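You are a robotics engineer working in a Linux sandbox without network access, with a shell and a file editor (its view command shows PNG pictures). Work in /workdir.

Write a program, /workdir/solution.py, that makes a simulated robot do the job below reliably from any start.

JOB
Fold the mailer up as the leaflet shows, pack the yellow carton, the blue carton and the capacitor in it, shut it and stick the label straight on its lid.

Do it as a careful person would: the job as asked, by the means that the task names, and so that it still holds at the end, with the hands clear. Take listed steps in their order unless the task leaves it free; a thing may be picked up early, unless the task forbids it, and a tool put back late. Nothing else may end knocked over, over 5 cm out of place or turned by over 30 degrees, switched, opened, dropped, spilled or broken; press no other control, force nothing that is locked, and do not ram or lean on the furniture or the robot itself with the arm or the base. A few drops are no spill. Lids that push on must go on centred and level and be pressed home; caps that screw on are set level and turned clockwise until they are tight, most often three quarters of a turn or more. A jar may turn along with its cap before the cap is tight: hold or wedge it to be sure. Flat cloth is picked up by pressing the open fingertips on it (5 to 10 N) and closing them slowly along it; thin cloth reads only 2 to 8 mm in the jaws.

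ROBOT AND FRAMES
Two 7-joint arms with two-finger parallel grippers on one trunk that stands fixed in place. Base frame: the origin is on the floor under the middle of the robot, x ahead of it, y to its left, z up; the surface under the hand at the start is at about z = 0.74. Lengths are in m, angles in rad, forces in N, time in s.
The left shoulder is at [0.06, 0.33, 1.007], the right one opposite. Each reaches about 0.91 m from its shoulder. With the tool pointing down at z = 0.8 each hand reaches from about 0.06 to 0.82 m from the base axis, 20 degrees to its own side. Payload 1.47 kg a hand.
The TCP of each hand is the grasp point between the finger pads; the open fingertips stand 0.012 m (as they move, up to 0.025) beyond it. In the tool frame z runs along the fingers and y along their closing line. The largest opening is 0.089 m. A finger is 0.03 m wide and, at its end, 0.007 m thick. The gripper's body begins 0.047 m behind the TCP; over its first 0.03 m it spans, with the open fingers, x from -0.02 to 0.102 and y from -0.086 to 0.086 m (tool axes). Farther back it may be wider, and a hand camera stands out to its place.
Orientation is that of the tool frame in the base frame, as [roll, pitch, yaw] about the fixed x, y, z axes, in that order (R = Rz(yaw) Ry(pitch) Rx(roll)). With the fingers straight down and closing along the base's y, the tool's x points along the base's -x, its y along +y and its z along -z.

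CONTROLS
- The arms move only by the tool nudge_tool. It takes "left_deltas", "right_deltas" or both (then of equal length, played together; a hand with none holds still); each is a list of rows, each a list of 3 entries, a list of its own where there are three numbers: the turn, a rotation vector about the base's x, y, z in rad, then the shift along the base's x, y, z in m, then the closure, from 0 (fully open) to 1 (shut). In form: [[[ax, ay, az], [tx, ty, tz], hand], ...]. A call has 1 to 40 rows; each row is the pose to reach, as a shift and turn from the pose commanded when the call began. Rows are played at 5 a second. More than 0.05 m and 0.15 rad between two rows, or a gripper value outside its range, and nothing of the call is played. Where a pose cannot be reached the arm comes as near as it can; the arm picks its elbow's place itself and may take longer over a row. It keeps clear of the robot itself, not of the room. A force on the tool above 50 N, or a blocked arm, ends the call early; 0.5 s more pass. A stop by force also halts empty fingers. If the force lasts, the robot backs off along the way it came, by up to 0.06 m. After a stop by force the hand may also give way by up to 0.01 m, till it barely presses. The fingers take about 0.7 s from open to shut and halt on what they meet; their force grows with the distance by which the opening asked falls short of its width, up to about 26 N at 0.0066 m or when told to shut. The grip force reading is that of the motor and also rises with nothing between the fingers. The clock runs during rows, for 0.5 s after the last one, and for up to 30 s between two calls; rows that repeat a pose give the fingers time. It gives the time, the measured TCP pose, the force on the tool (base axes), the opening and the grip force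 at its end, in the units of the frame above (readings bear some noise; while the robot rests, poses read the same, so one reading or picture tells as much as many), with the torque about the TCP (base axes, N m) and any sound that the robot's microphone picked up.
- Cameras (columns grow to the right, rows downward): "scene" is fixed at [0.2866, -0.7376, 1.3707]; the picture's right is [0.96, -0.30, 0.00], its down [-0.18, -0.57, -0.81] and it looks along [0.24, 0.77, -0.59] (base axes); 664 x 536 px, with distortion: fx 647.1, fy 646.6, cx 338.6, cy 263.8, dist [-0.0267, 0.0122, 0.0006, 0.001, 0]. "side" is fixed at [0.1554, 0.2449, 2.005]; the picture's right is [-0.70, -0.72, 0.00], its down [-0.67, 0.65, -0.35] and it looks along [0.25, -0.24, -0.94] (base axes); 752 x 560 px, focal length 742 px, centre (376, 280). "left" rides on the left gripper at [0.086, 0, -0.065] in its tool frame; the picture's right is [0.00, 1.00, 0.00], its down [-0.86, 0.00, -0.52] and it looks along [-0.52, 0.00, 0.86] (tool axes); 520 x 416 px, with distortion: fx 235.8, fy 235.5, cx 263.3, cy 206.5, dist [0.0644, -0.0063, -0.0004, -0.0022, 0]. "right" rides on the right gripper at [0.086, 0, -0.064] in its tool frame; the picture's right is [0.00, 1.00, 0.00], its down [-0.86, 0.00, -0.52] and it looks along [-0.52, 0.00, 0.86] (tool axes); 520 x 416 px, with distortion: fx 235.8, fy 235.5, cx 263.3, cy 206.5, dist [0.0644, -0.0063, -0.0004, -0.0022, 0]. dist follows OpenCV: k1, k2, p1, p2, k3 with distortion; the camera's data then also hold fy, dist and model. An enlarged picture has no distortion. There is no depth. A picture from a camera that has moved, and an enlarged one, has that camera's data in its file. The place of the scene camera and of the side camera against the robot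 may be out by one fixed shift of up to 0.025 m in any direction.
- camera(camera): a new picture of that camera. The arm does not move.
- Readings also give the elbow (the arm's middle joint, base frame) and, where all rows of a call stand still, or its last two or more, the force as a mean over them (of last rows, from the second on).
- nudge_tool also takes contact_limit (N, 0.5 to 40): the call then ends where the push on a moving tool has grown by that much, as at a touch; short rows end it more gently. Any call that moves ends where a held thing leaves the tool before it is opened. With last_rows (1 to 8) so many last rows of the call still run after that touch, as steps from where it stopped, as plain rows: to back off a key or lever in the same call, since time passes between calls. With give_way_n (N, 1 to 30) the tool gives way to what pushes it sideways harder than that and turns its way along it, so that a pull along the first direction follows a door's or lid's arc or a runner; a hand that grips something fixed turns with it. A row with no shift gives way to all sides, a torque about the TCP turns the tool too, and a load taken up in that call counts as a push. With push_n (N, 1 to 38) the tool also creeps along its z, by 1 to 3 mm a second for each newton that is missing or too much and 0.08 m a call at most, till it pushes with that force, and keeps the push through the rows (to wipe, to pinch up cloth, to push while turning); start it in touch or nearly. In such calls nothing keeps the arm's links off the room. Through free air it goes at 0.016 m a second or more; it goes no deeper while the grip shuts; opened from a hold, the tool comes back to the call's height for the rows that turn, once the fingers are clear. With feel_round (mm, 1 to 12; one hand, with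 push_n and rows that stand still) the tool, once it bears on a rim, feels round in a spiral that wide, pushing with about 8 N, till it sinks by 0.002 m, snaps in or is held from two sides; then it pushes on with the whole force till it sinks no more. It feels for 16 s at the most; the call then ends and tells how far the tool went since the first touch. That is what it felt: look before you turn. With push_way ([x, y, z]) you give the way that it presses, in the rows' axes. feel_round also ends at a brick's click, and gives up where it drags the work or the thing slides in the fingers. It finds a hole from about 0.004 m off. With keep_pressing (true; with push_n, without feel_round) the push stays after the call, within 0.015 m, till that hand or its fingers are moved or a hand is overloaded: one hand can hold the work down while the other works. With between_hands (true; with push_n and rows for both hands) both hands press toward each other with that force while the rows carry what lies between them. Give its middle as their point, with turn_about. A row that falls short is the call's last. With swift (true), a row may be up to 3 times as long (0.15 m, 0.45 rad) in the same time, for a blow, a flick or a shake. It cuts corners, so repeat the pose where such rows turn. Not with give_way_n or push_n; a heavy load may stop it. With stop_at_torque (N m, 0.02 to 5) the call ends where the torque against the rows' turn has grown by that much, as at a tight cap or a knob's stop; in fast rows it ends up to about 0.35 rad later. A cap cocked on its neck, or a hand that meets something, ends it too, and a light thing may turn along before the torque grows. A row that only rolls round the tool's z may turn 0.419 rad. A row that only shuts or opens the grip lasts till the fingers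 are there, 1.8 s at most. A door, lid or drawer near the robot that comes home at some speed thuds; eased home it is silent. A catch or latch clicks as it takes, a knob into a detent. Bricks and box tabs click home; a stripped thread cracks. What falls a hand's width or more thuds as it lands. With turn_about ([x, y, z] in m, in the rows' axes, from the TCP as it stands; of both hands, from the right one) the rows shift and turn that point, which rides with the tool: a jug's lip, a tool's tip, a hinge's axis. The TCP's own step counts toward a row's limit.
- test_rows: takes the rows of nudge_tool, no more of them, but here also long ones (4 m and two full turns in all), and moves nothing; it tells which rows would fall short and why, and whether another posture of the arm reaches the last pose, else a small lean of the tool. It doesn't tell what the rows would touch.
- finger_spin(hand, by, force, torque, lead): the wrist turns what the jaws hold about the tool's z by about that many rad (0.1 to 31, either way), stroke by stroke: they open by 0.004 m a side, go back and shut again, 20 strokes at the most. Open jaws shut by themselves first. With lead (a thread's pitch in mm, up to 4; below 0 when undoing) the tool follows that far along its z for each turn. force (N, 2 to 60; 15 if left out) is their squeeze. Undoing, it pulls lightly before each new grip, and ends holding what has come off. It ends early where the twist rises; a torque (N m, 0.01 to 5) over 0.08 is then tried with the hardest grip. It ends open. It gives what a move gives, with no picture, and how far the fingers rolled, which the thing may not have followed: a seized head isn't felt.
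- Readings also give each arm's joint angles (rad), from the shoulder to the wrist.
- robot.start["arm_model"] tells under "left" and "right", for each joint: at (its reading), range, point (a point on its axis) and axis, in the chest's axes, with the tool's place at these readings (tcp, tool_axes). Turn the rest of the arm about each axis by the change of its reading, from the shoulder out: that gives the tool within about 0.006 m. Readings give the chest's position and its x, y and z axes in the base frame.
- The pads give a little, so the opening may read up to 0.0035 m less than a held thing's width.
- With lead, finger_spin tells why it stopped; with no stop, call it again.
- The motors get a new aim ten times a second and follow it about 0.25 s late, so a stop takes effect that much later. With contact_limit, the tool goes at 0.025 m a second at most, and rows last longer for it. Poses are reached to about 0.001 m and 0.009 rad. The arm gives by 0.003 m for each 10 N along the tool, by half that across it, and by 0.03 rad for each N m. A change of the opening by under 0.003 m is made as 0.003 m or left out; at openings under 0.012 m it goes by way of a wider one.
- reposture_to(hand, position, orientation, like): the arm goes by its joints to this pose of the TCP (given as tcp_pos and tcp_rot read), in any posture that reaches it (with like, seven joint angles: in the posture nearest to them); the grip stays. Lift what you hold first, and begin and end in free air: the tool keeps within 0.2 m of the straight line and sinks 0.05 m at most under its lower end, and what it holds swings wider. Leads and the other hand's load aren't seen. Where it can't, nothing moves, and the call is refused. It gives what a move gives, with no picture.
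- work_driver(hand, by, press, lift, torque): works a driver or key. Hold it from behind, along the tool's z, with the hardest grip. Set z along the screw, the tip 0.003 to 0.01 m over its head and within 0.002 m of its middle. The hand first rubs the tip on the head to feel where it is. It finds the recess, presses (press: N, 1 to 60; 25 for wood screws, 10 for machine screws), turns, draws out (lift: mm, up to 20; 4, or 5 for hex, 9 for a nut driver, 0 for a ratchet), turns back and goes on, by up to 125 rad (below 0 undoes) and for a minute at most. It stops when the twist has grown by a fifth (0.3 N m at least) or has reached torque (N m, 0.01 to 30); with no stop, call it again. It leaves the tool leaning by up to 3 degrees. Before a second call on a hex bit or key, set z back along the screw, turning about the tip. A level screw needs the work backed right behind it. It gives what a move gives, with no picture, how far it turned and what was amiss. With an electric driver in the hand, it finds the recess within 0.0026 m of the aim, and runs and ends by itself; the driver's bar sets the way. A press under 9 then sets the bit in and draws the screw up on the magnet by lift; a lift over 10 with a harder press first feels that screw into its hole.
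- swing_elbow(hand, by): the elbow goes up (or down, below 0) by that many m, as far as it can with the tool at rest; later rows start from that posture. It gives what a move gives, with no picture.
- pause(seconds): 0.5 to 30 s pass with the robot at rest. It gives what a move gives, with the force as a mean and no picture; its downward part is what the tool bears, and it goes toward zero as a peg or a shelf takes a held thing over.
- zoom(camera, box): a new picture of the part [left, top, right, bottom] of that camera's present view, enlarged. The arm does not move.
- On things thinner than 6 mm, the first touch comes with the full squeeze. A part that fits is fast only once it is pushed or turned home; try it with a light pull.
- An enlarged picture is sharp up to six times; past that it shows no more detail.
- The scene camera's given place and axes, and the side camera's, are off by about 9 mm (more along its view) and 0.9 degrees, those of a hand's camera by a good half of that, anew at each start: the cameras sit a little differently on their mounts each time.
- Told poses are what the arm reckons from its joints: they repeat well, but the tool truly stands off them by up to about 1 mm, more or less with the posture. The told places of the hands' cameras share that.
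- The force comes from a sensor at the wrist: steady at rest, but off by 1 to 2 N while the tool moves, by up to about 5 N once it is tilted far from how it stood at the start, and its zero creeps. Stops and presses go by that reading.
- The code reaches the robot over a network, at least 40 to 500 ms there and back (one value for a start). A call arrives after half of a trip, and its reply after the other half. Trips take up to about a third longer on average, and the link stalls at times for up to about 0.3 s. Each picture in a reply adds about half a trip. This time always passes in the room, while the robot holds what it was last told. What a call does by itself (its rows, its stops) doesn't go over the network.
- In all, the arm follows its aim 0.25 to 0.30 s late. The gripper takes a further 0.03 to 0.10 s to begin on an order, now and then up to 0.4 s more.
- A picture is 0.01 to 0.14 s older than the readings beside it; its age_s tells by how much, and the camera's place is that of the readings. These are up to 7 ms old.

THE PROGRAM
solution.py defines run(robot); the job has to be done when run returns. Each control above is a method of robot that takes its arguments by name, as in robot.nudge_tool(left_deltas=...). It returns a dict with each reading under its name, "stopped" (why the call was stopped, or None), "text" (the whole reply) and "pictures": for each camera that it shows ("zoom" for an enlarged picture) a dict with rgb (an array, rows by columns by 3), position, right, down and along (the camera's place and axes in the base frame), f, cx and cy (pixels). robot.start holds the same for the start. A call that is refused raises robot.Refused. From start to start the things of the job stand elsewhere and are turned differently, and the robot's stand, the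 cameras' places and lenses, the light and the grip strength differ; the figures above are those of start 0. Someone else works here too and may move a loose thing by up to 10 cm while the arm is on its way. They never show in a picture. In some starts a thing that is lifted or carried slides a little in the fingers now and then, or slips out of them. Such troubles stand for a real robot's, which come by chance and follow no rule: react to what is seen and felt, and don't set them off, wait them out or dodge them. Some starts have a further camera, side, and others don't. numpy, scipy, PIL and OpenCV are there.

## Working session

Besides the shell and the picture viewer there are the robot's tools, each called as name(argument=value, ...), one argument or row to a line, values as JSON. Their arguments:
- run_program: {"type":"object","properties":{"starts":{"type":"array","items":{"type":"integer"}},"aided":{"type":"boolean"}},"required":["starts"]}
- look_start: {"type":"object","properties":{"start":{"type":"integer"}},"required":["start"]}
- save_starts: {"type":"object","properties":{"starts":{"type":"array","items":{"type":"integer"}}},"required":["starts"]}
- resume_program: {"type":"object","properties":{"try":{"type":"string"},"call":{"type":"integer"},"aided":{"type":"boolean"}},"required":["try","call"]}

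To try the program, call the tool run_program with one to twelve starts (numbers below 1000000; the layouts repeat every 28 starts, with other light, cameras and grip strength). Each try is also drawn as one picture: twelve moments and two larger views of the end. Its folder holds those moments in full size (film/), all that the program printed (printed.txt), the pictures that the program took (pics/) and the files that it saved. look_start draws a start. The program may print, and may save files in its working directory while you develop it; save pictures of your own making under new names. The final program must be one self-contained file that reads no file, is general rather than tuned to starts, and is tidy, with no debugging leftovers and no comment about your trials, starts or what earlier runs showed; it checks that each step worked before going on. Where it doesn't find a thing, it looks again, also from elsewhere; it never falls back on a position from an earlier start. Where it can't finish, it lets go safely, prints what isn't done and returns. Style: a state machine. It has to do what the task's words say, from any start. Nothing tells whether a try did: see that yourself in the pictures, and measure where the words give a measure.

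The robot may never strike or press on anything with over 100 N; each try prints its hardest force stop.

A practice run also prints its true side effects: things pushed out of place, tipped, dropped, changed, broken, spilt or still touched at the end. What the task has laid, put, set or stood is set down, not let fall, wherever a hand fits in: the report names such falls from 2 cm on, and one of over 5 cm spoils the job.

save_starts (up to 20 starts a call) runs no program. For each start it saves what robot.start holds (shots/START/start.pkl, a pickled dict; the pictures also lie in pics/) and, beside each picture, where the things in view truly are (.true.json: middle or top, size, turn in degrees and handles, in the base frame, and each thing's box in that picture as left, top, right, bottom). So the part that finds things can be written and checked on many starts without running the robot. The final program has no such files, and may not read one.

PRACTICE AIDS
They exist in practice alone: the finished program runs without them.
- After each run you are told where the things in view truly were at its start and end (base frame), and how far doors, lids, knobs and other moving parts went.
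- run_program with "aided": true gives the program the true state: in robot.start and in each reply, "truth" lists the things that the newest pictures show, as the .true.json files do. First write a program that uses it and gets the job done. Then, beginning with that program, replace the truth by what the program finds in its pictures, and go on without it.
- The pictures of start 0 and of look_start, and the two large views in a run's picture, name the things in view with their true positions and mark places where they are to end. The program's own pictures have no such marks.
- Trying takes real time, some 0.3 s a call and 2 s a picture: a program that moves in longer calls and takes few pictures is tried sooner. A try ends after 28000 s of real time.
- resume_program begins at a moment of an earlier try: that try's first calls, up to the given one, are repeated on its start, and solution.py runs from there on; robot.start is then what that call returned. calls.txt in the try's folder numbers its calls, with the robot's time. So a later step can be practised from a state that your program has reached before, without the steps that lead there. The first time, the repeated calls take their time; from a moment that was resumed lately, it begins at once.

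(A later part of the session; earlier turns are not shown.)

```bash
cd /workdir; cat dev/dbg.py; cat dev/steps.py; cat dev/mk.sh dev/show.sh
```

```text
# ---------------- debugging aids
from PIL import Image
import pickle
LOG=open('log.txt','w')
def log(*a):
    print(*[np.round(x,1).tolist() if isinstance(x,np.ndarray) else (round(float(x),2) if isinstance(x,(float,np.floating)) else x) for x in a],file=LOG,flush=True)
SHORT={'front wall':'F','back wall':'B','lid':'lid','tuck flap':'tuck','front ear':'fe','back ear':'be','outer wall':'out','wall top':'top','inner wall':'in','lid wing':'wing'}
class Dbg:
    def __init__(s,arms,F=None): s.a=arms; s.F=F; s.n=0; s.cams={}; s.T={}; s.take(arms.reply)
    def take(s,z):
        for t in z.get('truth',[]): s.T[t['name']]=t
    def true_frame(s):
        s.take(s.a.reply); m=s.T['mailer']; return Frame(1000*m['centre'][0],1000*m['centre'][1],m['yaw'])
    def truth(s,z=None):
        z=z or s.a.reply; s.take(z); o=[]
        for t in z.get('truth',[]):
            if 'now' in t:
                n=t['name'][7:]; p=''
                if n.startswith('left '): p,n='L',n[5:]
                if n.startswith('right '): p,n='R',n[6:]
                if abs(t['now'])>0.5: o.append('%s%s=%.0f'%(p,SHORT.get(n,n),t['now']))
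            elif t['name']=='mailer': o.append('M%s y%.0f t%.0f'%(s.F.local(1000*np.array(t['centre'])).round(0).astype(int).tolist(),wrap(t['yaw']-s.F.yaw),t['tilt']))
        return ' '.join(o)
    def st(s,tag=''):
        a=s.a; r=a.reply
        o=[x for h in HANDS for x in (h[0],s.F.local(a.measured(h).about(a.aim[h].point).at),a.force(h)@s.F.axes)]
        log(tag,'t',r['time'],*o,'|',s.truth(),(r.get("stopped") or "")[:200],*[l[:160] for l in r['text'].split('\n') if 'sound' in l or 'click' in l or 'short' in l])
    def snap(s,tag='',cam='scene',at=(0,0,40),r=200):
        R=s.a.robot
        if cam in HANDS: z=R.camera(camera=cam)
        else:
            if cam not in s.cams: s.cams[cam]=R.camera(camera=cam)['pictures'][cam]
            c=s.cams[cam]
            d=s.F.world(at)/1000-c['position']; zz=d@c['along']
            u,v=c['cx']+c['f']*(d@c['right'])/zz, c['cy']+c['f']*(d@c['down'])/zz; w=c['f']*r/1000/zz; H,W=c['rgb'].shape[:2]
            z=R.zoom(camera=cam,box=[max(0,u-w),max(0,v-w*H/W),min(W,u+w),min(H,v+w*H/W)])
        s.n+=1
        Image.fromarray(list(z['pictures'].values())[0]['rgb']).save('s%02d_%s.png'%(s.n,tag))
        if 'truth' in z: log('   snap',tag,s.truth(z))
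        return z
def begin(robot,F=None):
    a=Arms(robot); d=Dbg(a,F)
    if F is None:
        if 'mailer' not in d.T: d.take(robot.camera(camera='scene'))
        d.F=d.true_frame()
    def go(tag=None,left=None,right=None,**kw):
        r=a.move({h:p for h,p in (('left',left),('right',right)) if p is not None},**kw)
        if tag is not None or r: d.st(tag or '')
        return r
    return a,d,go
def hold(a,d,h,pose,n=30):
    a.move({h:[pose.moved(UP*40),pose.moved(UP*1.5)]})
    sh=np.array([60,330 if h=='left' else -330,0])-pose.at*[1,1,0]
    a.move({h:a.aim[h].moved(unit(sh)*0.3*n)},step=1.2,dwell=6,push_n=n,push_way=[0,0,-1],keep_pressing=True); d.st('hold')
def let_go(a,h,z=40):
    a.resync(h); a.lift_off(h,z)
NAMES={'front wall':'front','back wall':'back','tuck flap':'tuck','outer wall':'outer','wall top':'top','inner wall':'inner','lid wing':'wing'}
def true_name(n):
    n=n[7:]
    for k,v in NAMES.items(): n=n.replace(k,v)
    return n
def true_box(d,box=None,cam='scene',tag='look',**kw):
    z=d.snap(tag,cam=cam,**kw)
    ang=dict(box.angles) if box else {}
    T={t['name']:t for t in z['truth']}
    if 'mailer' not in T:
        z2=d.a.robot.camera(camera='scene'); T.update({t['name']:t for t in z2['truth']})
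    for n,t in T.items():
        if 'now' in t: ang[true_name(n)]=t['now']
    m=T['mailer']; c=1000*np.array(m['centre']); yaw=m['yaw']
    P=[];Q=[]
    b=Mailer(Frame(c[0],c[1],yaw),ang)
    for n,t in T.items():
        if 'pivot' in t and true_name(n) in ('left outer','right outer','front','back','left top','right top','left inner','right inner') and m['tilt']<1:
            n=true_name(n); P.append(b.place(n,[*PANELS[n][1],1.5])[:2]); Q.append(1000*np.array(t['pivot'][:2]))
    if len(P)>=3:
        P=np.array(P+[[0,0]]);Q=np.array(Q+[c[:2]]); p=P-P.mean(0); q=Q-Q.mean(0)
        y=np.degrees(np.arctan2((p[:,0]*q[:,1]-p[:,1]*q[:,0]).sum(),(p*q).sum())); o=Q.mean(0)-yaw_matrix(y)[:2,:2]@P.mean(0)
        if abs(wrap(y-yaw))<0.8 and np.linalg.norm(o-c[:2])<1.2: b.frame=Frame(*o,y)
    d.F=b.frame
    return b

SPIN={'left':-90,'right':270}
TIP=[(x,y,0) for x in (-15,15) for y in (-6.5,6.5)]
def touching(box,panel,flat,spin,lean,points=TIP,centre=(0,0,0)):
    """Pose with the foremost of these points of the shut fingers on the panel's outer face."""
    n=box.inward(panel); at=box.place(panel,[*flat,0.0])
    p=box.frame.pose(at,spin,lean,0,centre)
    ahead=((np.array(points)-centre)@p.axes.T@box.frame.axes@n).max()
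    return p.moved(-ahead*box.frame.axes@n)
def pin(a,d,box,hand,u,v,lean,n=26,z=3):
    s=SIDES[hand]
    hold(a,d,hand,box.frame.pose((u,v,z),SPIN[hand],lean,0,(0,-s*6.5,0)),n)
def edge_lift(a,go,box,hand,u,hinge_v,length,top,lean,overlap=6.0):
    P=box.frame.pose; s=SIDES[hand]
    def E(al,ov,dz=0): return P((u,hinge_v-(length-ov)*cos(al),(length-ov)*sin(al)+dz+.3),SPIN[hand],lean,0,(-15,-s*6.5,0))
    ov=lambda p:overlap*(1-.6*sin(p)**2)
    go('free',**{hand:[E(0,-6,90),E(0,-6,6),E(0,-6)]},dwell=1)
    go('edge',**{hand:E(0,overlap)},step=4,dwell=1)
    go('lift',**{hand:[E(p,ov(p)) for p in [2]+list(range(5,top+1,5))]},dwell=1)
    return E,ov
def lid_push(box,back,lid=10,r=175,u=70):
    b=box.folded({'back':back,'lid':lid,'tuck':2})
    return touching(b,'tuck',(u,51.6+r),270,(45,-5),[(15,6.5,0),(15,-6.5,0),(15,9,-22)],(15,9,-22))
def ear_push(box,side,end,angle):
    s=SIDES[side]; e=-1 if end=='front' else 1; name=f'{side} {end} ear'
    if end=='back': lean=(s*np.interp(angle,[45,100,150],[50,30,15]),np.interp(angle,[20,100,150],[0,-12,-15]))
    else: lean=(s*np.interp(angle,[0,100,150],[20,22,15]),0)
    return touching(box.folded({name:angle}),name,(s*(EAR_U+34),e*(HALF_V+10)),SPIN[side],lean)
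def pad_lift(a,go,box,hand,hinge,way,length,spin,top,push=8.0,tilt=4.0,tag=''):
    P=box.frame.pose; way=np.array([*way,0.0]); hinge=np.array([*hinge,0.0])
    near=np.sign(P((0,0,0),spin).axes[:,1]@box.frame.axes@way)
    def E(al,ov,dz=0): return P(hinge+way*(length-ov)*cos(al)+UP*((length-ov)*sin(al)+dz),spin,way[:2]*tilt,FULL_GAP,(0,near*44.4,0))
    go(None,**{hand:[E(0,-8,100),E(0,-8,8)]},dwell=1)
    f0=a.force(hand)
    ov=push/1.3
    go(tag+'edge',**{hand:[E(0,-6,-.3),E(0,ov,-.3)]},step=4,dwell=2)
    log('  df',(a.force(hand)-f0)@box.frame.axes)
    O=lambda p:ov*(1-.6*sin(p)**2)
    go(tag+'lift1',**{hand:[E(0,ov,1.5),E(0,ov,3),E(0,ov,5),E(np.degrees(8/length),ov)]},dwell=2)
    log('  df',(a.force(hand)-f0)@box.frame.axes)
    go(tag+'lift',**{hand:[E(p,O(p)) for p in range(10,top+1,5)]},dwell=2)
    log('  df',(a.force(hand)-f0)@box.frame.axes)
    return E,O
def lid_push(box,hand,back,lid=10,r=175,u=70):
    s=SIDES[hand]; b=box.folded({'back':back,'lid':lid,'tuck':2})
    return touching(b,'tuck',(s*u,51.6+r),SPIN[hand],(s*45,-5),[(15,6.5,0),(15,-6.5,0),(15,s*9,-22)],(15,s*9,-22))
HELD={}
def bear(a,d,h,n):
    sh=unit(np.array([60,330 if h=='left' else -330,0])-a.aim[h].at*[1,1,0])*0.3*n
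    a.move({h:a.aim[h].moved(sh)},step=1.2,dwell=6,push_n=n,push_way=[0,0,-1],keep_pressing=True); d.st('hold'); HELD[h]=(sh,n)
def ease(a,h):
    sh,n=HELD.pop(h)
    a.move({h:a.aim[h].moved(-sh+UP*n*.65)},step=6,dwell=1); a.resync(h)
def wall_grip(box,hand,gap,dz=0,u=45):
    s=SIDES[hand]; b=box.folded({'front':87})
    return box.frame.pose(b.place('front',(s*u,-51.6-34,1.5))+UP*dz,180 if s<0 else 0,(s*20,-3),gap)
def grip_hold(a,d,go,box,hand,n=12):
    go(None,**{hand:[wall_grip(box,hand,40,130),wall_grip(box,hand,40,40),wall_grip(box,hand,40)]})
    go('grip',**{hand:wall_grip(box,hand,0)},dwell=1); log('gap',a.gap(hand))
    bear(a,d,hand,n)
def grip_release(a,d,go,hand):
    ease(a,hand); d.st('eased')
    go(None,**{hand:a.aim[hand].but(gap=40)},dwell=1)
    go('released',**{hand:[a.aim[hand].moved(UP*40),a.aim[hand].moved(UP*130)]})
def fold_ear(a,d,go,box,side,end,top=145,wait=5):
    s=SIDES[side]; e=-1 if end=='front' else 1; X=box.frame.axes
    Q=lambda t: ear_push(box,side,end,t)
    st=Q(-12)
    go(end+' in',**{side:[st.moved(X@[s*50,0,110]),st.moved(X@[s*50,0,30]),st]})
    go(end+' over',**{side:[Q(t) for t in list(range(0,top,15))+[top]]},dwell=1)
    true_box(d,box,at=(s*80,0,40),r=130); d.F=box.frame
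    a.wait(wait)
    go(end+' back',**{side:[Q(t) for t in list(range(top-15,55,-15))]+[Q(60).moved(X@[s*35,0,20]),Q(60).moved(X@[s*50,0,110])]})
def roll_side(a,d,go,box,side,nudge=True,look=True):
    s=SIDES[side]; P=box.frame.pose; X=box.frame.axes
    def see(tag):
        if look: true_box(d,box,at=(s*80,0,50),r=140,tag=tag,cam='side'); d.F=box.frame
    other='left' if s>0 else 'right'
    S=lambda b,**k: lid_push(box,side,b,0,**k)
    if nudge: go('nudge',**{side:[S(68,u=160),S(68),S(80),S(90),S(99),S(90),S(75),S(70,u=160)]},dwell=1)
    ease(a,other); level=a.aim[other]
    axis=X@[0,-s*8.0,0]; pivot=box.frame.world((-s*HALF_U,0,0))
    tilted=level.but(at=pivot+turn(axis)@(level.at-pivot),lean=level.lean+(X@[-s*8.0,0,0])[:2])
    out=P((s*240,0,10),SPIN[side],(s*30,-6))
    go('tilt',**{other:[level,tilted],side:[out.moved(UP*100),out]},dwell=1)
    pass
    def C(th,psi,lam,r=44):
        b=box.folded({side+' outer':th,side+' top':psi/2,side+' inner':psi/2})
        return touching(b,side+' inner',(s*(151.4+r),0),SPIN[side],(s*lam,-6))
    go('under',**{side:out.moved(X@[-s*38,0,0])},dwell=1)
    go('level',**{other:level},step=5)
    bear(a,d,other,12)
    see('under')
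    go('up',**{side:[C(t,10,30,r) for t,r in ((12,52),(22,52),(35,52),(45,49),(55,46),(65,44),(75,44),(85,44))]},dwell=1)
    pass
    go('over',**{side:[C(90,p,np.interp(p,[20,75],[30,0])) for p in (20,35,50,65,75)]},dwell=1)
    see('over')
    def J(phi,outer,r=44):
        u=79.3-r*cos(phi)-1.5*sin(phi); z=60.6-r*sin(phi)+1.5*cos(phi)+1.5
        return P((s*(u+outer)/2,0,z),SPIN[side],(0,-6),outer-u)
    go('open',**{side:J(-15,102)},dwell=2)
    go('down',**{side:[J(0,102),J(12,100),J(22,92),J(35,89),J(50,88.5)]},dwell=1,step=10)
    K=lambda u,z,g: P((s*(u+g/2),0,z),SPIN[side],(0,-6),g)
    go('low',**{side:[K(58,22,31),K(60,11,29)]},dwell=1,step=5)
    go('pinch',**{side:K(77.8,11,9.6)},dwell=4,step=3); log('gap',a.gap(side))
    go('seat',**{side:K(77.8,6,9.6)},dwell=2,step=3)
    go('let',**{side:K(70,8,25)},dwell=2)
    go('away',**{side:[a.aim[side].moved(UP*60),a.aim[side].moved(X@[s*60,-30,150])]})
    see('done')
def back_push(box,back,r,u=55):
    """left hand on the outside of the back wall / lid, r from the back crease"""
    w=np.clip((r-50)/125,0,1); lid=10*w
    b=box.folded({'back':back,'lid':lid,'tuck':2*w}); panel='back' if r<59 else 'lid' if r<159 else 'tuck'
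    return touching(b,panel,(-(u+(70-u)*w),51.6+r),-90,(-15-30*w,10-15*w),[(15,6.5,0),(15,-6.5,0),(15,-9,-22)],(15,-9*w,-22*w))
def ear_push(box,side,end,angle):
    s=SIDES[side]; e=-1 if end=='front' else 1; name=f'{side} {end} ear'
    if end=='back': lean=(s*np.interp(angle,[45,100,150],[35,25,15]),np.interp(angle,[20,100,150],[0,-12,-15])); r=np.interp(angle,[45,90],[40,34])
    else: lean=(s*np.interp(angle,[0,100,150],[20,22,15]),0); r=34
    return touching(box.folded({name:angle}),name,(s*(EAR_U+r),e*(HALF_V+11)),SPIN[side],lean)
def fold_ear(a,d,go,box,side,end,top=148,wait=5):
    s=SIDES[side]; e=-1 if end=='front' else 1; X=box.frame.axes
    Q=lambda t: ear_push(box,side,end,t)
    st=Q(-25)
    go(None,**{side:[st.moved(X@[s*35,0,110]),st.moved(X@[s*35,0,30]),st]})
    go(end+' over',**{side:[Q(t) for t in list(range(0,top,15))+[top]]},dwell=1)
    a.wait(wait)
    go(end+' back',**{side:[Q(t) for t in list(range(top-15,55,-15))]+[Q(60).moved(X@[s*35,0,20]),Q(60).moved(X@[s*50,0,110])]})

def wing_push(box,side,angle):
    s=SIDES[side]; name=side+' wing'
    lean=(s*np.interp(angle,[45,100,160],[35,28,20]),np.interp(angle,[20,100,160],[0,-15,-28]))
    return touching(box.folded({name:angle,'back':89,'lid':np.interp(angle,[0,90,160],[6,0,-8])}),name,(s*(WING_U+33),110.4+35),SPIN[side],lean)
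def fold_wing(a,d,go,box,side,top=165,wait=6):
    s=SIDES[side]; X=box.frame.axes
    Q=lambda t: wing_push(box,side,t)
    st=Q(-30)
    go(None,**{side:[st.moved(X@[s*50,0,70]),st.moved(X@[s*50,0,0]),st]})
    go('wing over',**{side:[Q(t) for t in list(range(0,top,15))+[top]]},dwell=1)
    true_box(d,box,at=(s*60,30,100),r=140,cam='side'); d.F=box.frame
    a.wait(wait); d.st('waited')
    go('wing back',**{side:[Q(t) for t in list(range(top-15,55,-15))]+[Q(60).moved(X@[s*45,0,10]),Q(60).moved(X@[s*70,-50,80])]})
#!/bin/bash
cd /workdir; cat dev/motion.py dev/model.py dev/dbg.py dev/steps.py - > solution.py
#!/bin/bash
cd /workdir; rm -f v/a.png; d=${RUN:-$(ls -d runs/* | tail -1)}; echo $d; tail -n ${3:-80} $d/log.txt; ls $d/s[0-9]*.png >/dev/null 2>&1 && python3 dev/mont.py v/a.png ${1:-4} ${2:-450} $d/s[0-9]*.png; date
```

```bash
cd /workdir; cat dev/exp_walls.py | tail -60; echo ------; cat dev/exp_back.py | tail -45; echo ------; cat dev/exp_ears.py | tail -30; echo -----; tail -50 solution.py; echo ----; cat runs/037_start24/log.txt; tail -40 runs/037_start24/calls.txt
```

```text
    b=box.folded({'back':back,'lid':lid,'tuck':2})
    return touching(b,'tuck',(u,51.6+r),270,(45,-5),[(15,6.5,0),(15,-6.5,0),(15,9,-22)],(15,9,-22))
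def ear_push(box,side,end,angle):
    s=SIDES[side]; e=-1 if end=='front' else 1; name=f'{side} {end} ear'
    if end=='back': lean=(s*np.interp(angle,[45,100,150],[50,30,15]),np.interp(angle,[20,100,150],[0,-12,-15]))
    else: lean=(s*np.interp(angle,[0,100,150],[20,22,15]),0)
    return touching(box.folded({name:angle}),name,(s*(EAR_U+34),e*(HALF_V+10)),SPIN[side],lean)
def pad_lift(a,go,box,hand,hinge,way,length,spin,top,push=8.0,tilt=4.0,tag=''):
    P=box.frame.pose; way=np.array([*way,0.0]); hinge=np.array([*hinge,0.0])
    near=np.sign(P((0,0,0),spin).axes[:,1]@box.frame.axes@way)
    def E(al,ov,dz=0): return P(hinge+way*(length-ov)*cos(al)+UP*((length-ov)*sin(al)+dz),spin,way[:2]*tilt,FULL_GAP,(0,near*44.4,0))
    go(None,**{hand:[E(0,-8,100),E(0,-8,8)]},dwell=1)
    f0=a.force(hand)
    ov=push/1.3
    go(tag+'edge',**{hand:[E(0,-6,-.3),E(0,ov,-.3)]},step=4,dwell=2)
    log('  df',(a.force(hand)-f0)@box.frame.axes)
    O=lambda p:ov*(1-.6*sin(p)**2)
    go(tag+'lift1',**{hand:[E(0,ov,1.5),E(0,ov,3),E(0,ov,5),E(np.degrees(8/length),ov)]},dwell=2)
    log('  df',(a.force(hand)-f0)@box.frame.axes)
    go(tag+'lift',**{hand:[E(p,O(p)) for p in range(10,top+1,5)]},dwell=2)
    log('  df',(a.force(hand)-f0)@box.frame.axes)
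    return E,O
def lid_push(box,hand,back,lid=10,r=175,u=70):
    s=SIDES[hand]; b=box.folded({'back':back,'lid':lid,'tuck':2})
    return touching(b,'tuck',(s*u,51.6+r),SPIN[hand],(s*45,-5),[(15,6.5,0),(15,-6.5,0),(15,s*9,-22)],(15,s*9,-22))
def run(robot):
    a,d,go=begin(robot,Frame(514.8,-3,-89.43)); box=Mailer(d.F); P=box.frame.pose
    pin(a,d,box,'right',30,85,(20,0))
    E,O=pad_lift(a,go,box,'left',(-40,51.6),(0,-1),162.2,180,45,7)
    R=lambda th,r=42,dv=0: P((-40,-51.6-r*cos(th)+dv,r*sin(th)),180,(0,-45),FULL_GAP,(0,-44.4,0))
    go('off',left=[E(p,O(p)) for p in (37,29,22)]+[E(22,-14),R(25,dv=-35),R(12,dv=-25),R(12)],dwell=1)
    box2=true_box(d,box,at=(0,0,40)); d.F=box.frame
    if box2.angles['back']<10: return
    let_go(a,'right',40); d.st('let go')
    pin(a,d,box,'right',50,-5,(20,-8))
    box=true_box(d,box); P=box.frame.pose
    go('front',left=[R(t) for t in range(20,71,10)],dwell=1)
    go('back',left=[R(t) for t in (55,40)]+[R(40,dv=-30),P((-150,-130,150),180,(0,-10),0)],dwell=1)
    S=lambda b,lid=10,**k: lid_push(box,'left',b,lid,**k)
    go('under',left=[P((-150,-130,150),-90),S(40,0,u=160),S(25,0,u=110),S(8,0,u=110),S(8,0)],dwell=1)
    box=true_box(d,box,at=(0,50,50))
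    go('lid',left=[S(b,min(b/3,10)) for b in range(15,96,10)],dwell=1)
    box=true_box(d,box,at=(0,50,50))
    go('back',left=[S(85,8),S(70,4),S(55,0),S(35,0)],dwell=1)
    let_go(a,'right',80)
    pin(a,d,box,'right',165,0,(15,0))
    box=true_box(d,box,at=(0,50,50)); P=box.frame.pose
    go('over',left=[S(b,min((b-35)/5,10)) for b in list(range(35,140,10))+[143]],dwell=1)
    box=true_box(d,box,at=(0,0,50)); a.wait(6); d.st('waited')
    go('back',left=[S(b,(b-80)/8) for b in range(135,70,-10)]+[S(70,0,u=160)],dwell=1)
    box=true_box(d,box,at=(0,0,50)); P=box.frame.pose
    W=lambda al: touching(box.folded({'front':al}),'front',(30,-51.6-44),-90,(-10,-15),centre=(-15,0,0))
    go('front',left=[P((-200,0,160),-90),P((-100,-120,130),-90),W(20).moved([-25,0,80]),W(20).moved([-25,0,5])],dwell=1)
    go('over',left=[W(b) for b in list(range(35,140,10))+[146]],dwell=1)
    box=true_box(d,box,at=(0,0,50)); a.wait(6); d.st('waited')
    go('back',left=[W(b) for b in range(135,60,-10)]+[W(65).moved([-10,0,100])],dwell=1)
    box=true_box(d,box,at=(0,0,50))
    go(left=P((-200,-50,160),-90))
    let_go(a,'right',120)
    box=true_box(d,box,at=(0,0,50))
------
    go('up',**{side:[C(t,10,30,r) for t,r in ((12,52),(22,52),(35,52),(45,49),(55,46),(65,44),(75,44),(85,44))]},dwell=1)
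    see('up')
    go('over',**{side:[C(90,p,np.interp(p,[20,75],[30,0])) for p in (20,35,50,65,75)]},dwell=1)
    see('over')
    def J(phi,outer,r=44):
        u=79.3-r*cos(phi)-1.5*sin(phi); z=60.6-r*sin(phi)+1.5*cos(phi)+1.5
        return P((s*(u+outer)/2,0,z),SPIN[side],(0,-6),outer-u)
    go('open',**{side:J(-15,102)},dwell=2)
    go('down',**{side:[J(0,102),J(12,100),J(22,92),J(35,89),J(50,88.5),J(62,88.5)]},dwell=1,step=10)
    see('down')
    z=a.aim[side].at[2]-TABLE_Z
    K=lambda g: P((s*(88-max(g,10)/2),0,z),SPIN[side],(0,-6),g)
    go('pinch',**{side:[K(g) for g in (24,19,14,10,0)]},dwell=4); log('gap',a.gap(side),a.reply['text'][-300:])
    see('pinch')
    go('let',**{side:K(0).but(gap=30)},dwell=2)
    go('away',**{side:[a.aim[side].moved(UP*50),a.aim[side].moved(X@[s*60,-30,140])]})
    see('done')
def back_push(box,back,r,u=55):
    """left hand on the outside of the back wall / lid, r from the back crease"""
    w=np.clip((r-50)/125,0,1); lid=10*w
    b=box.folded({'back':back,'lid':lid,'tuck':2*w}); panel='back' if r<59 else 'lid' if r<159 else 'tuck'
    return touching(b,panel,(-(u+(70-u)*w),51.6+r),-90,(-15-30*w,10-15*w),[(15,6.5,0),(15,-6.5,0),(15,-9,-22)],(15,-9*w,-22*w))
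def run(robot):
    a,d,go=begin(robot,Frame(505,-14,-89)); box=Mailer(d.F,{'front':32,'back':42})
    a.aim['left']=a.aim['left'].but(gap=0); a.aim['right']=a.aim['right'].but(gap=0); HELD['right']=(unit(np.array([60,-330,0])-a.aim['right'].at*[1,1,0])*7.8,26)
    box=true_box(d,box,at=(0,50,50)); P=box.frame.pose
    S=lambda b,lid=10,**k: lid_push(box,'left',b,lid,**k)
    K=lambda b,r: back_push(box,b,r)
    go('over',left=[S(b,min((b-35)/5,10)) for b in list(range(35,130,10))+[132]],dwell=1)
    go('slide',left=[K(134,r) for r in (150,125,100,75,48)],dwell=1)
    box2=true_box(d,box,at=(0,0,50),cam='side'); d.F=box.frame
    go('more',left=[K(b,48) for b in (140,146,151,156)],dwell=1)
    box2=true_box(d,box,at=(0,0,50)); d.F=box.frame; a.wait(8); d.st('waited')
    go('slide',left=[K(145,48)]+[K(134,r) for r in (48,75,100,125,150)]+[S(132)],dwell=1)
    go('back',left=[S(b,(b-90)/8) for b in range(125,70,-10)]+[S(70,0,u=160)],dwell=1)
    box=true_box(d,box,at=(0,0,50)); P=box.frame.pose
    W=lambda al: touching(box.folded({'front':al}),'front',(30,-51.6-44),-90,(-10,-15),centre=(-15,0,0))
    go('front',left=[P((-200,0,160),-90),P((-100,-120,130),-90),W(20).moved([-25,0,80]),W(20).moved([-25,0,5])],dwell=1)
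    go('over',left=[W(b) for b in list(range(35,140,10))+[146]],dwell=1)
    box=true_box(d,box,at=(0,0,50)); a.wait(6); d.st('waited')
    go('back',left=[W(b) for b in range(135,60,-10)]+[W(65).moved([-10,0,100])],dwell=1)
    go(left=P((-200,-80,180),180))
    ease(a,'right'); go(right=[a.aim['right'].moved(UP*60),P((260,-120,200),270)])
    for i in range(3):
        box=true_box(d,box,at=(0,0,50),cam='side'); a.wait(8); d.st('waited')
------
    return box.frame.pose(b.place('front',(s*u,-51.6-34,1.5))+UP*dz,180 if s<0 else 0,(s*20,-3),gap)
def grip_hold(a,d,go,box,hand,n=12):
    go(None,**{hand:[wall_grip(box,hand,40,130),wall_grip(box,hand,40,40),wall_grip(box,hand,40)]})
    go('grip',**{hand:wall_grip(box,hand,0)},dwell=1); log('gap',a.gap(hand))
    bear(a,d,hand,n)
def grip_release(a,d,go,hand):
    ease(a,hand); d.st('eased')
    go(None,**{hand:a.aim[hand].but(gap=40)},dwell=1)
    go('released',**{hand:[a.aim[hand].moved(UP*40),a.aim[hand].moved(UP*130)]})
def fold_ear(a,d,go,box,side,end,top=145,wait=5):
    s=SIDES[side]; e=-1 if end=='front' else 1; X=box.frame.axes
    Q=lambda t: ear_push(box,side,end,t)
    st=Q(-12)
    go(end+' in',**{side:[st.moved(X@[s*50,0,110]),st.moved(X@[s*50,0,30]),st]})
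    go(end+' over',**{side:[Q(t) for t in list(range(0,top,15))+[top]]},dwell=1)
    true_box(d,box,at=(s*80,0,40),r=130); d.F=box.frame
    a.wait(wait)
    go(end+' back',**{side:[Q(t) for t in list(range(top-15,55,-15))]+[Q(60).moved(X@[s*35,0,20]),Q(60).moved(X@[s*50,0,110])]})
def run(robot):
    a,d,go=begin(robot,Frame(505,-14,-89)); box=Mailer(d.F,{'front':82,'back':79,'lid':6}); P=box.frame.pose
    go(right=P((230,-60,180),270),left=P((-200,-80,180),180))
    box=true_box(d,box,at=(0,0,50)); 
    grip_hold(a,d,go,box,'left'); box=true_box(d,box,at=(0,0,50))
    fold_ear(a,d,go,box,'right','back'); fold_ear(a,d,go,box,'right','front')
    grip_release(a,d,go,'left')
    go(right=P((230,-60,180),0),left=P((-200,-80,180),-90))
    box=true_box(d,box,at=(0,0,50)); 
    grip_hold(a,d,go,box,'right'); box=true_box(d,box,at=(0,0,50))
    fold_ear(a,d,go,box,'left','back'); fold_ear(a,d,go,box,'left','front')
    box=true_box(d,box,at=(0,0,50),cam='side'); 
-----
    K=lambda u,z,g: P((s*(u+g/2),0,z),SPIN[side],(0,-6),g)
    go('low',**{side:[K(58,22,31),K(60,11,29)]},dwell=1,step=5)
    go('pinch',**{side:K(77.8,11,9.6)},dwell=4,step=3); log('gap',a.gap(side))
    go('seat',**{side:K(77.8,6,9.6)},dwell=2,step=3)
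    go('let',**{side:K(70,8,25)},dwell=2)
    go('away',**{side:[a.aim[side].moved(UP*60),a.aim[side].moved(X@[s*60,-30,150])]})
    see('done')
def back_push(box,back,r,u=55):
    """left hand on the outside of the back wall / lid, r from the back crease"""
    w=np.clip((r-50)/125,0,1); lid=10*w
    b=box.folded({'back':back,'lid':lid,'tuck':2*w}); panel='back' if r<59 else 'lid' if r<159 else 'tuck'
    return touching(b,panel,(-(u+(70-u)*w),51.6+r),-90,(-15-30*w,10-15*w),[(15,6.5,0),(15,-6.5,0),(15,-9,-22)],(15,-9*w,-22*w))
def ear_push(box,side,end,angle):
    s=SIDES[side]; e=-1 if end=='front' else 1; name=f'{side} {end} ear'
    if end=='back': lean=(s*np.interp(angle,[45,100,150],[35,25,15]),np.interp(angle,[20,100,150],[0,-12,-15])); r=np.interp(angle,[45,90],[40,34])
    else: lean=(s*np.interp(angle,[0,100,150],[20,22,15]),0); r=34
    return touching(box.folded({name:angle}),name,(s*(EAR_U+r),e*(HALF_V+11)),SPIN[side],lean)
def fold_ear(a,d,go,box,side,end,top=148,wait=5):
    s=SIDES[side]; e=-1 if end=='front' else 1; X=box.frame.axes
    Q=lambda t: ear_push(box,side,end,t)
    st=Q(-25)
    go(None,**{side:[st.moved(X@[s*35,0,110]),st.moved(X@[s*35,0,30]),st]})
    go(end+' over',**{side:[Q(t) for t in list(range(0,top,15))+[top]]},dwell=1)
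    a.wait(wait)
    go(end+' back',**{side:[Q(t) for t in list(range(top-15,55,-15))]+[Q(60).moved(X@[s*35,0,20]),Q(60).moved(X@[s*50,0,110])]})

def wing_push(box,side,angle):
    s=SIDES[side]; name=side+' wing'
    lean=(s*np.interp(angle,[45,100,160],[35,28,20]),np.interp(angle,[20,100,160],[0,-15,-28]))
    return touching(box.folded({name:angle,'back':89,'lid':np.interp(angle,[0,90,160],[6,0,-8])}),name,(s*(WING_U+33),110.4+35),SPIN[side],lean)
def fold_wing(a,d,go,box,side,top=165,wait=6):
    s=SIDES[side]; X=box.frame.axes
    Q=lambda t: wing_push(box,side,t)
    st=Q(-30)
    go(None,**{side:[st.moved(X@[s*50,0,70]),st.moved(X@[s*50,0,0]),st]})
    go('wing over',**{side:[Q(t) for t in list(range(0,top,15))+[top]]},dwell=1)
    true_box(d,box,at=(s*60,30,100),r=140,cam='side'); d.F=box.frame
    a.wait(wait); d.st('waited')
    go('wing back',**{side:[Q(t) for t in list(range(top-15,55,-15))]+[Q(60).moved(X@[s*45,0,10]),Q(60).moved(X@[s*70,-50,80])]})
def run(robot):
    a,d,go=begin(robot,Frame(505,-12,-88)); box=Mailer(d.F,{'front':87,'back':88,'lid':1}); P=box.frame.pose
    a.aim['right']=a.aim['right'].but(gap=0); HELD['right']=(unit(np.array([60,-330,0])-a.aim['right'].at*[1,1,0])*3.6,12)
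    grip_release(a,d,go,'right')
    go(right=P((230,-60,180),270),left=P((-200,-80,180),180))
    box=true_box(d,box,at=(0,0,50)); 
    grip_hold(a,d,go,box,'left')
    roll_side(a,d,go,box,'right',nudge=False,look=False)
    box=true_box(d,box,at=(0,0,50),cam='side'); 
    fold_wing(a,d,go,box,'right')
    box=true_box(d,box,at=(0,0,80),cam='side'); 
----
eased t 289.8 l [-143.0, -28.5, 157.5] [0.1, -0.1, 0.4] r [43.5, -52.2, 32.6] [-0.2, 0.3, 1.3] | M[0, 0, 2] y0 t0 Rfe=88 F=88 Rbe=82 Rout=1 Lwing=1 B=88 Rtop=1 Rwing=1 lid=1 Ltop=81 
released t 292.8 l [-143.0, -28.5, 157.4] [-0.0, -0.1, 0.4] r [44.5, -51.8, 162.7] [-0.2, 0.6, 0.4] | M[0, 0, 1] y0 t0 tuck=1 Lwing=1 Rwing=1 Ltop=81 lid=1 Rfe=88 F=88 Lfe=89 Lout=90 Lin=98 
   snap look M[0, 0, 1] y0 t0 Lwing=1 Rwing=1 Ltop=81 Rin=1 Lfe=89 Lout=90 Lin=98 Rtop=1 Rfe=88 Lbe=89
grip t 306.6 l [-45.0, -53.1, 35.6] [0.5, -0.4, 0.1] r [230.5, -58.2, 179.5] [-0.1, 0.4, 0.4] | M[-1, 0, 2] y1 t1 Lfe=89 F=88 Ltop=81 Lin=98 Lout=90 Lbe=89 B=88 Lwing=1 lid=1 Rfe=88 Rbe=82 
gap 2.8
hold t 309.1 l [-45.0, -53.4, 35.5] [0.6, -0.9, 11.8] r [230.4, -58.4, 179.5] [-0.1, 0.2, 0.3] | M[-1, 0, 3] y0 t1 Lfe=89 F=88 Ltop=81 Lin=98 Lout=90 Lbe=89 B=88 Lwing=1 lid=1 Rfe=88 Rbe=82 
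tilt t 312.8 l [-50.5, -53.1, 41.7] [0.4, -0.4, -0.5] r [240.5, 0.2, 9.9] [-0.1, 0.4, 0.4] | M[-2, 0, 15] y0 t8 Lfe=89 F=88 Ltop=81 Lin=98 Lout=90 Rin=1 Lbe=89 Rtop=1 B=88 
under t 314.1 l [-50.6, -53.0, 41.7] [0.6, -0.5, -0.1] r [202.1, 0.2, 10.0] [-0.2, 0.4, 0.6] | M[-3, 0, 15] y0 t8 Rin=1 Lfe=89 F=88 Ltop=81 Lin=98 Lout=90 Rtop=1 Lbe=89 Rout=1 B=88 
level t 315.4 l [-44.9, -52.5, 37.2] [-1.6, -0.7, -0.3] r [202.8, -0.0, 9.5] [1.3, -0.2, 0.4] | M[-1, 1, 4] y1 t1 Rin=7 Lfe=89 F=88 Ltop=81 Lin=98 Lout=90 Rtop=7 Lbe=89 Rout=10 B=88 Lwing=1 
hold t 317.9 l [-44.6, -53.3, 35.5] [1.3, -0.9, 11.2] r [202.4, -0.2, 9.5] [0.7, 0.1, 0.1] | M[-1, 0, 3] y1 t2 Rin=7 Lfe=89 F=88 Ltop=81 Lin=98 Lout=90 Rtop=7 Lbe=89 Rout=11 B=88 Lwing=1 
up t 320.4 l [-44.7, -53.3, 35.4] [1.4, -0.8, 12.2] r [94.7, 0.2, 111.0] [0.7, 0.2, 0.4] | M[-1, 0, 3] y1 t2 Rin=6 Lfe=89 Rwing=1 F=88 Ltop=81 Lin=98 Lout=90 Rtop=7 Lbe=89 Rout=83 Rfe=89 
over t 323.0 l [-44.8, -53.2, 35.4] [0.1, -0.6, 11.6] r [41.1, 0.5, 82.8] [0.6, -0.1, 1.9] | M[-1, 0, 3] y1 t1 Rin=12 Lfe=89 Rtop=58 F=88 Ltop=81 Lin=98 Lout=90 lid=1 Rwing=1 Rout=90 Rfe=90 
open t 324.3 l [-44.8, -53.3, 35.4] [-0.4, -0.9, 12.3] r [69.3, -0.7, 74.9] [0.3, 0.3, 1.6] | M[-1, 0, 3] y1 t1 Rin=9 Rtop=70 Lfe=89 F=88 Ltop=81 Rwing=1 Rout=90 Lin=98 Lout=90 Rfe=90 Rbe=90 
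down t 326.4 l [-44.8, -53.2, 35.4] [-0.6, -0.7, 12.4] r [69.0, -0.2, 29.7] [-0.9, 0.5, 2.2] | M[-1, 0, 2] y1 t1 Rtop=98 Rin=41 Rout=89 Rfe=89 Rbe=89 Lfe=89 F=88 Ltop=81 Lin=98 Lout=90 Rwing=1 
low t 328.3 l [-44.6, -53.1, 35.3] [0.2, 0.3, 10.7] r [74.5, -0.0, 11.7] [-2.3, -0.2, 2.6] | M[-1, 0, 2] y1 t1 Rin=62 Rout=89 Rtop=98 Rfe=89 Rbe=89 Lfe=89 F=88 Ltop=81 Lin=98 Lout=90 Lbe=89 
pinch t 330.4 l [-44.3, -53.2, 35.3] [1.3, -0.6, 11.3] r [81.5, -0.3, 11.8] [-3.7, 0.2, 2.4] | M[0, 0, 1] y0 t0 Rin=109 Rout=90 Rtop=70 Rfe=90 Rbe=90 Lfe=89 F=87 Ltop=81 Lin=98 Lout=90 Lbe=89 
gap 10.4
seat t 332.2 l [-44.3, -53.3, 35.2] [1.4, -0.5, 11.2] r [81.6, 0.1, 7.5] [-2.7, 0.2, 4.4] | M[0, 0, 1] y0 t0 Rin=109 Rout=90 Rfe=90 Rtop=70 Rbe=90 Lfe=89 F=87 Ltop=81 Lin=98 Lout=90 Lbe=89 stopped in row 4 (right hand): the held thing left the tool; the commanded pose is now the measured one
let t 333.5 l [-44.4, -53.4, 35.2] [1.0, -1.0, 11.5] r [82.6, 0.5, 8.4] [-0.1, 0.2, 0.4] | M[0, 0, 2] y0 t0 Rout=90 Rin=109 Rfe=90 Rtop=70 Rbe=90 Lfe=89 F=87 Ltop=81 Lin=98 Lout=90 Lbe=89 
away t 335.4 l [-44.3, -53.4, 35.2] [0.4, -1.2, 12.4] r [142.4, -30.3, 158.5] [-0.2, -0.3, -0.1] | M[0, 0, 2] y0 t1 Lfe=89 F=87 Ltop=81 Lin=98 Lout=90 Lbe=89 Rwing=1 B=89 Lwing=1 lid=1 Rtop=70 
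   snap look M[0, 0, 2] y0 t1 Lfe=89 F=87 Ltop=81 Lin=98 Lout=90 Lbe=89 Rwing=1 B=89 Lwing=1 lid=1
wing over t 342.0 l [-48.1, -52.1, 35.4] [-3.1, -0.1, 10.5] r [46.9, 36.3, 97.5] [1.2, -1.3, -0.2] | M[-5, 3, 3] y2 t1 Rwing=152 Lfe=89 F=88 Ltop=82 Lin=98 Lout=90 Rin=64 lid=-4 Rbe=84 Rtop=54 
   snap look M[-5, 3, 3] y2 t1 Rwing=153 Lfe=89 F=88 Ltop=82 Lin=98 Lout=90 Rin=64 lid=-4 Rbe=84 Rtop=54
waited t 349.3 l [-47.4, -52.3, 34.9] [-2.4, 0.4, 11.3] r [46.8, 36.7, 98.3] [1.0, -0.9, 0.4] | M[-4, 2, 2] y1 t1 Rwing=155 Lfe=89 F=88 Ltop=82 Lin=98 Lout=90 Rin=64 lid=-4 Rbe=84 Lbe=89 
wing back t 352.4 l [-47.1, -52.4, 35.0] [-3.5, -1.1, 12.6] r [173.0, -19.2, 175.2] [0.0, 0.5, 0.4] | M[-3, 1, 2] y1 t1 Lfe=89 F=88 Ltop=82 Lin=98 Lout=90 Lbe=89 B=88 Lwing=1 lid=-2 Rfe=88 
   snap look M[-3, 1, 2] y1 t1 Lfe=89 F=88 Ltop=82 Lin=98 Lout=90 Lbe=89 B=88 Lwing=1 lid=-2 Rfe=88
121 275.1 s nudge_tool
122 277.2 s nudge_tool
123 278.9 s nudge_tool
124 280.9 s nudge_tool
125 282.7 s nudge_tool
126 284.6 s nudge_tool
127 286.3 s nudge_tool
128 288.2 s nudge_tool
129 288.4 s zoom
130 289.8 s nudge_tool
131 291.1 s nudge_tool
132 292.8 s nudge_tool
133 300.9 s nudge_tool
134 301.1 s camera
135 301.3 s zoom
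136 305.1 s nudge_tool
137 306.6 s nudge_tool
138 309.1 s nudge_tool
139 310.5 s nudge_tool
140 312.8 s nudge_tool
141 314.1 s nudge_tool
142 315.4 s nudge_tool
143 317.9 s nudge_tool
144 320.4 s nudge_tool
145 323.0 s nudge_tool
146 324.3 s nudge_tool
147 326.4 s nudge_tool
148 328.3 s nudge_tool
149 330.4 s nudge_tool
150 332.2 s nudge_tool
151 333.5 s nudge_tool
152 335.4 s nudge_tool
153 335.5 s camera
154 335.8 s zoom
155 338.7 s nudge_tool
156 342.0 s nudge_tool
157 342.2 s zoom
158 349.3 s pause
159 352.4 s nudge_tool
160 352.6 s zoom
```

View /workdir/start0/pics/000_scene.png

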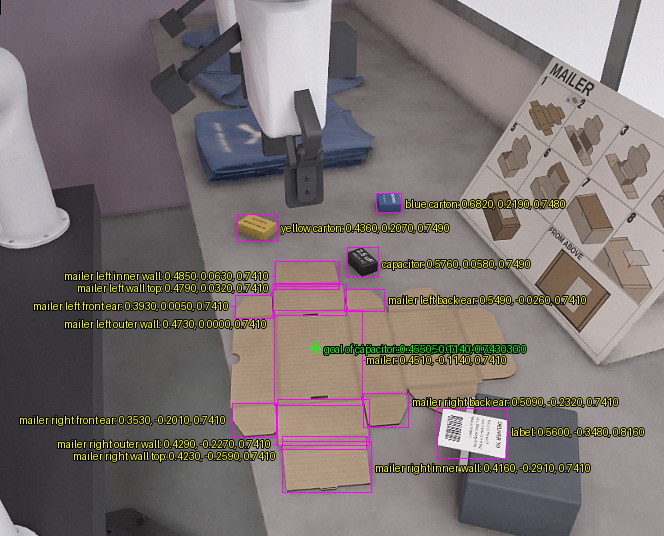

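```bash
cd /workdir; for r in 033 034 035 036; do echo == $r; grep -A9 -E '^(down|low)' runs/${r}_start24/log.txt | sed -E 's/Lwing=[-0-9]+ ?|Rwing=[-0-9]+ ?|tuck=[-0-9]+ ?|lid=[-0-9]+ ?//g' | cut -c1-260 | head -12; done; ls runs/037_start24; cat runs/037_start24/printed.txt | head
```

```text
== 033
down t 264.7 l [-72.4, 0.1, 23.4] [0.8, -0.2, 2.1] r [43.2, -52.3, 32.8] [1.1, -0.4, 12.4] | M[0, 0, 1] y0 t0 Lin=76 Ltop=75 Lout=90 Lfe=90 Lbe=93 Rfe=88 F=87 B=80 Rbe=82 
   snap down M[0, 0, 1] y0 t0 Lin=76 Ltop=75 Lout=90 Lfe=90 Lbe=92 Rfe=88 F=87 B=80 Rbe=82
pinch t 267.9 l [-83.0, 0.4, 23.0] [0.6, -0.1, 0.4] r [43.1, -52.3, 32.8] [1.1, -0.2, 11.5] | M[-1, 0, 2] y0 t0 Lin=111 Ltop=69 Lout=90 Lfe=90 Lbe=90 Rfe=88 F=87 Rbe=82 Rout=1 
gap 9.2 p_force: 25.5
right_joint angles: [-2.058, -0.271, 2.599, 2.349, 0.956, 0.508, 1.267]
right_elbow: [0.1411, -0.2349, 1.277]
left joints allow a turn about the tool's z of: [1.222, -5.236]
chest position: [-0.0002, -0.0001, 1.007]
chest axes: [[1.0, 0.0, 0.0002], [0.0, 1.0, 0.0], [-0.0002, 0.0, 1.0]]
   snap pinch M[-1, 0, 2] y0 t0 Lin=111 Ltop=69 Lout=90 Lfe=90 Lbe=90 Rfe=88 F=87 Rbe=82 Rout=1
== 034
down t 269.8 l [-68.7, 0.3, 29.6] [0.7, 0.1, 2.2] r [43.0, -52.3, 32.8] [0.2, 0.2, 12.1] | M[-1, 0, 1] y0 t0 Ltop=93 Lin=44 Lout=90 Lfe=90 Lbe=92 Rfe=88 F=86 B=84 Rbe=82 
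push t 271.8 l [-82.1, 0.2, 26.2] [2.4, -0.3, 0.5] r [42.7, -52.4, 32.7] [0.5, -0.1, 12.1] | M[-1, -1, 2] y0 t0 Ltop=95 Lout=89 Lin=66 Lfe=89 Lbe=89 Rfe=88 F=86 Rbe=82 Rout=1 
push t 273.4 l [-85.8, 0.6, 25.7] [7.5, -0.8, 3.0] r [40.9, -52.6, 32.4] [-3.0, 0.6, 11.7] | M[-3, 0, 1] y0 t0 Ltop=95 Lout=89 Lin=67 Lfe=89 Lbe=89 Rfe=88 F=86 Rbe=82 Rout=1 
push t 274.9 l [-88.9, -0.2, 25.4] [11.9, -1.5, 4.9] r [38.3, -52.4, 32.6] [-5.8, 2.1, 10.8] | M[-6, 0, 1] y0 t0 Ltop=95 Lout=89 Lin=67 Lfe=89 Lbe=89 Rfe=88 F=86 Rbe=82 Rout=1 
push t 276.4 l [-88.5, 0.2, 23.5] [11.6, -1.8, 13.0] r [38.3, -52.4, 32.5] [-5.2, 2.3, 12.7] | M[-6, 0, 1] y0 t0 Ltop=95 Lout=89 Lin=67 Lfe=89 Lbe=89 Rfe=88 F=86 Rbe=82 Rout=1 
time: 276.4
left_tcp_pos: [0.5004, 0.076, 0.788]
left_tcp_rot: [-3.114, 0.103, -3.115]
left_force: [-1.4, -11.6, 13.0]
left_torque: [-0.47, 0.17, 0.11]
== 035
== 036
calls.txt
film
film.png
log.txt
pics
printed.txt
s01_look.png
s02_look.png
s03_look.png
s04_look.png
solution.py
```

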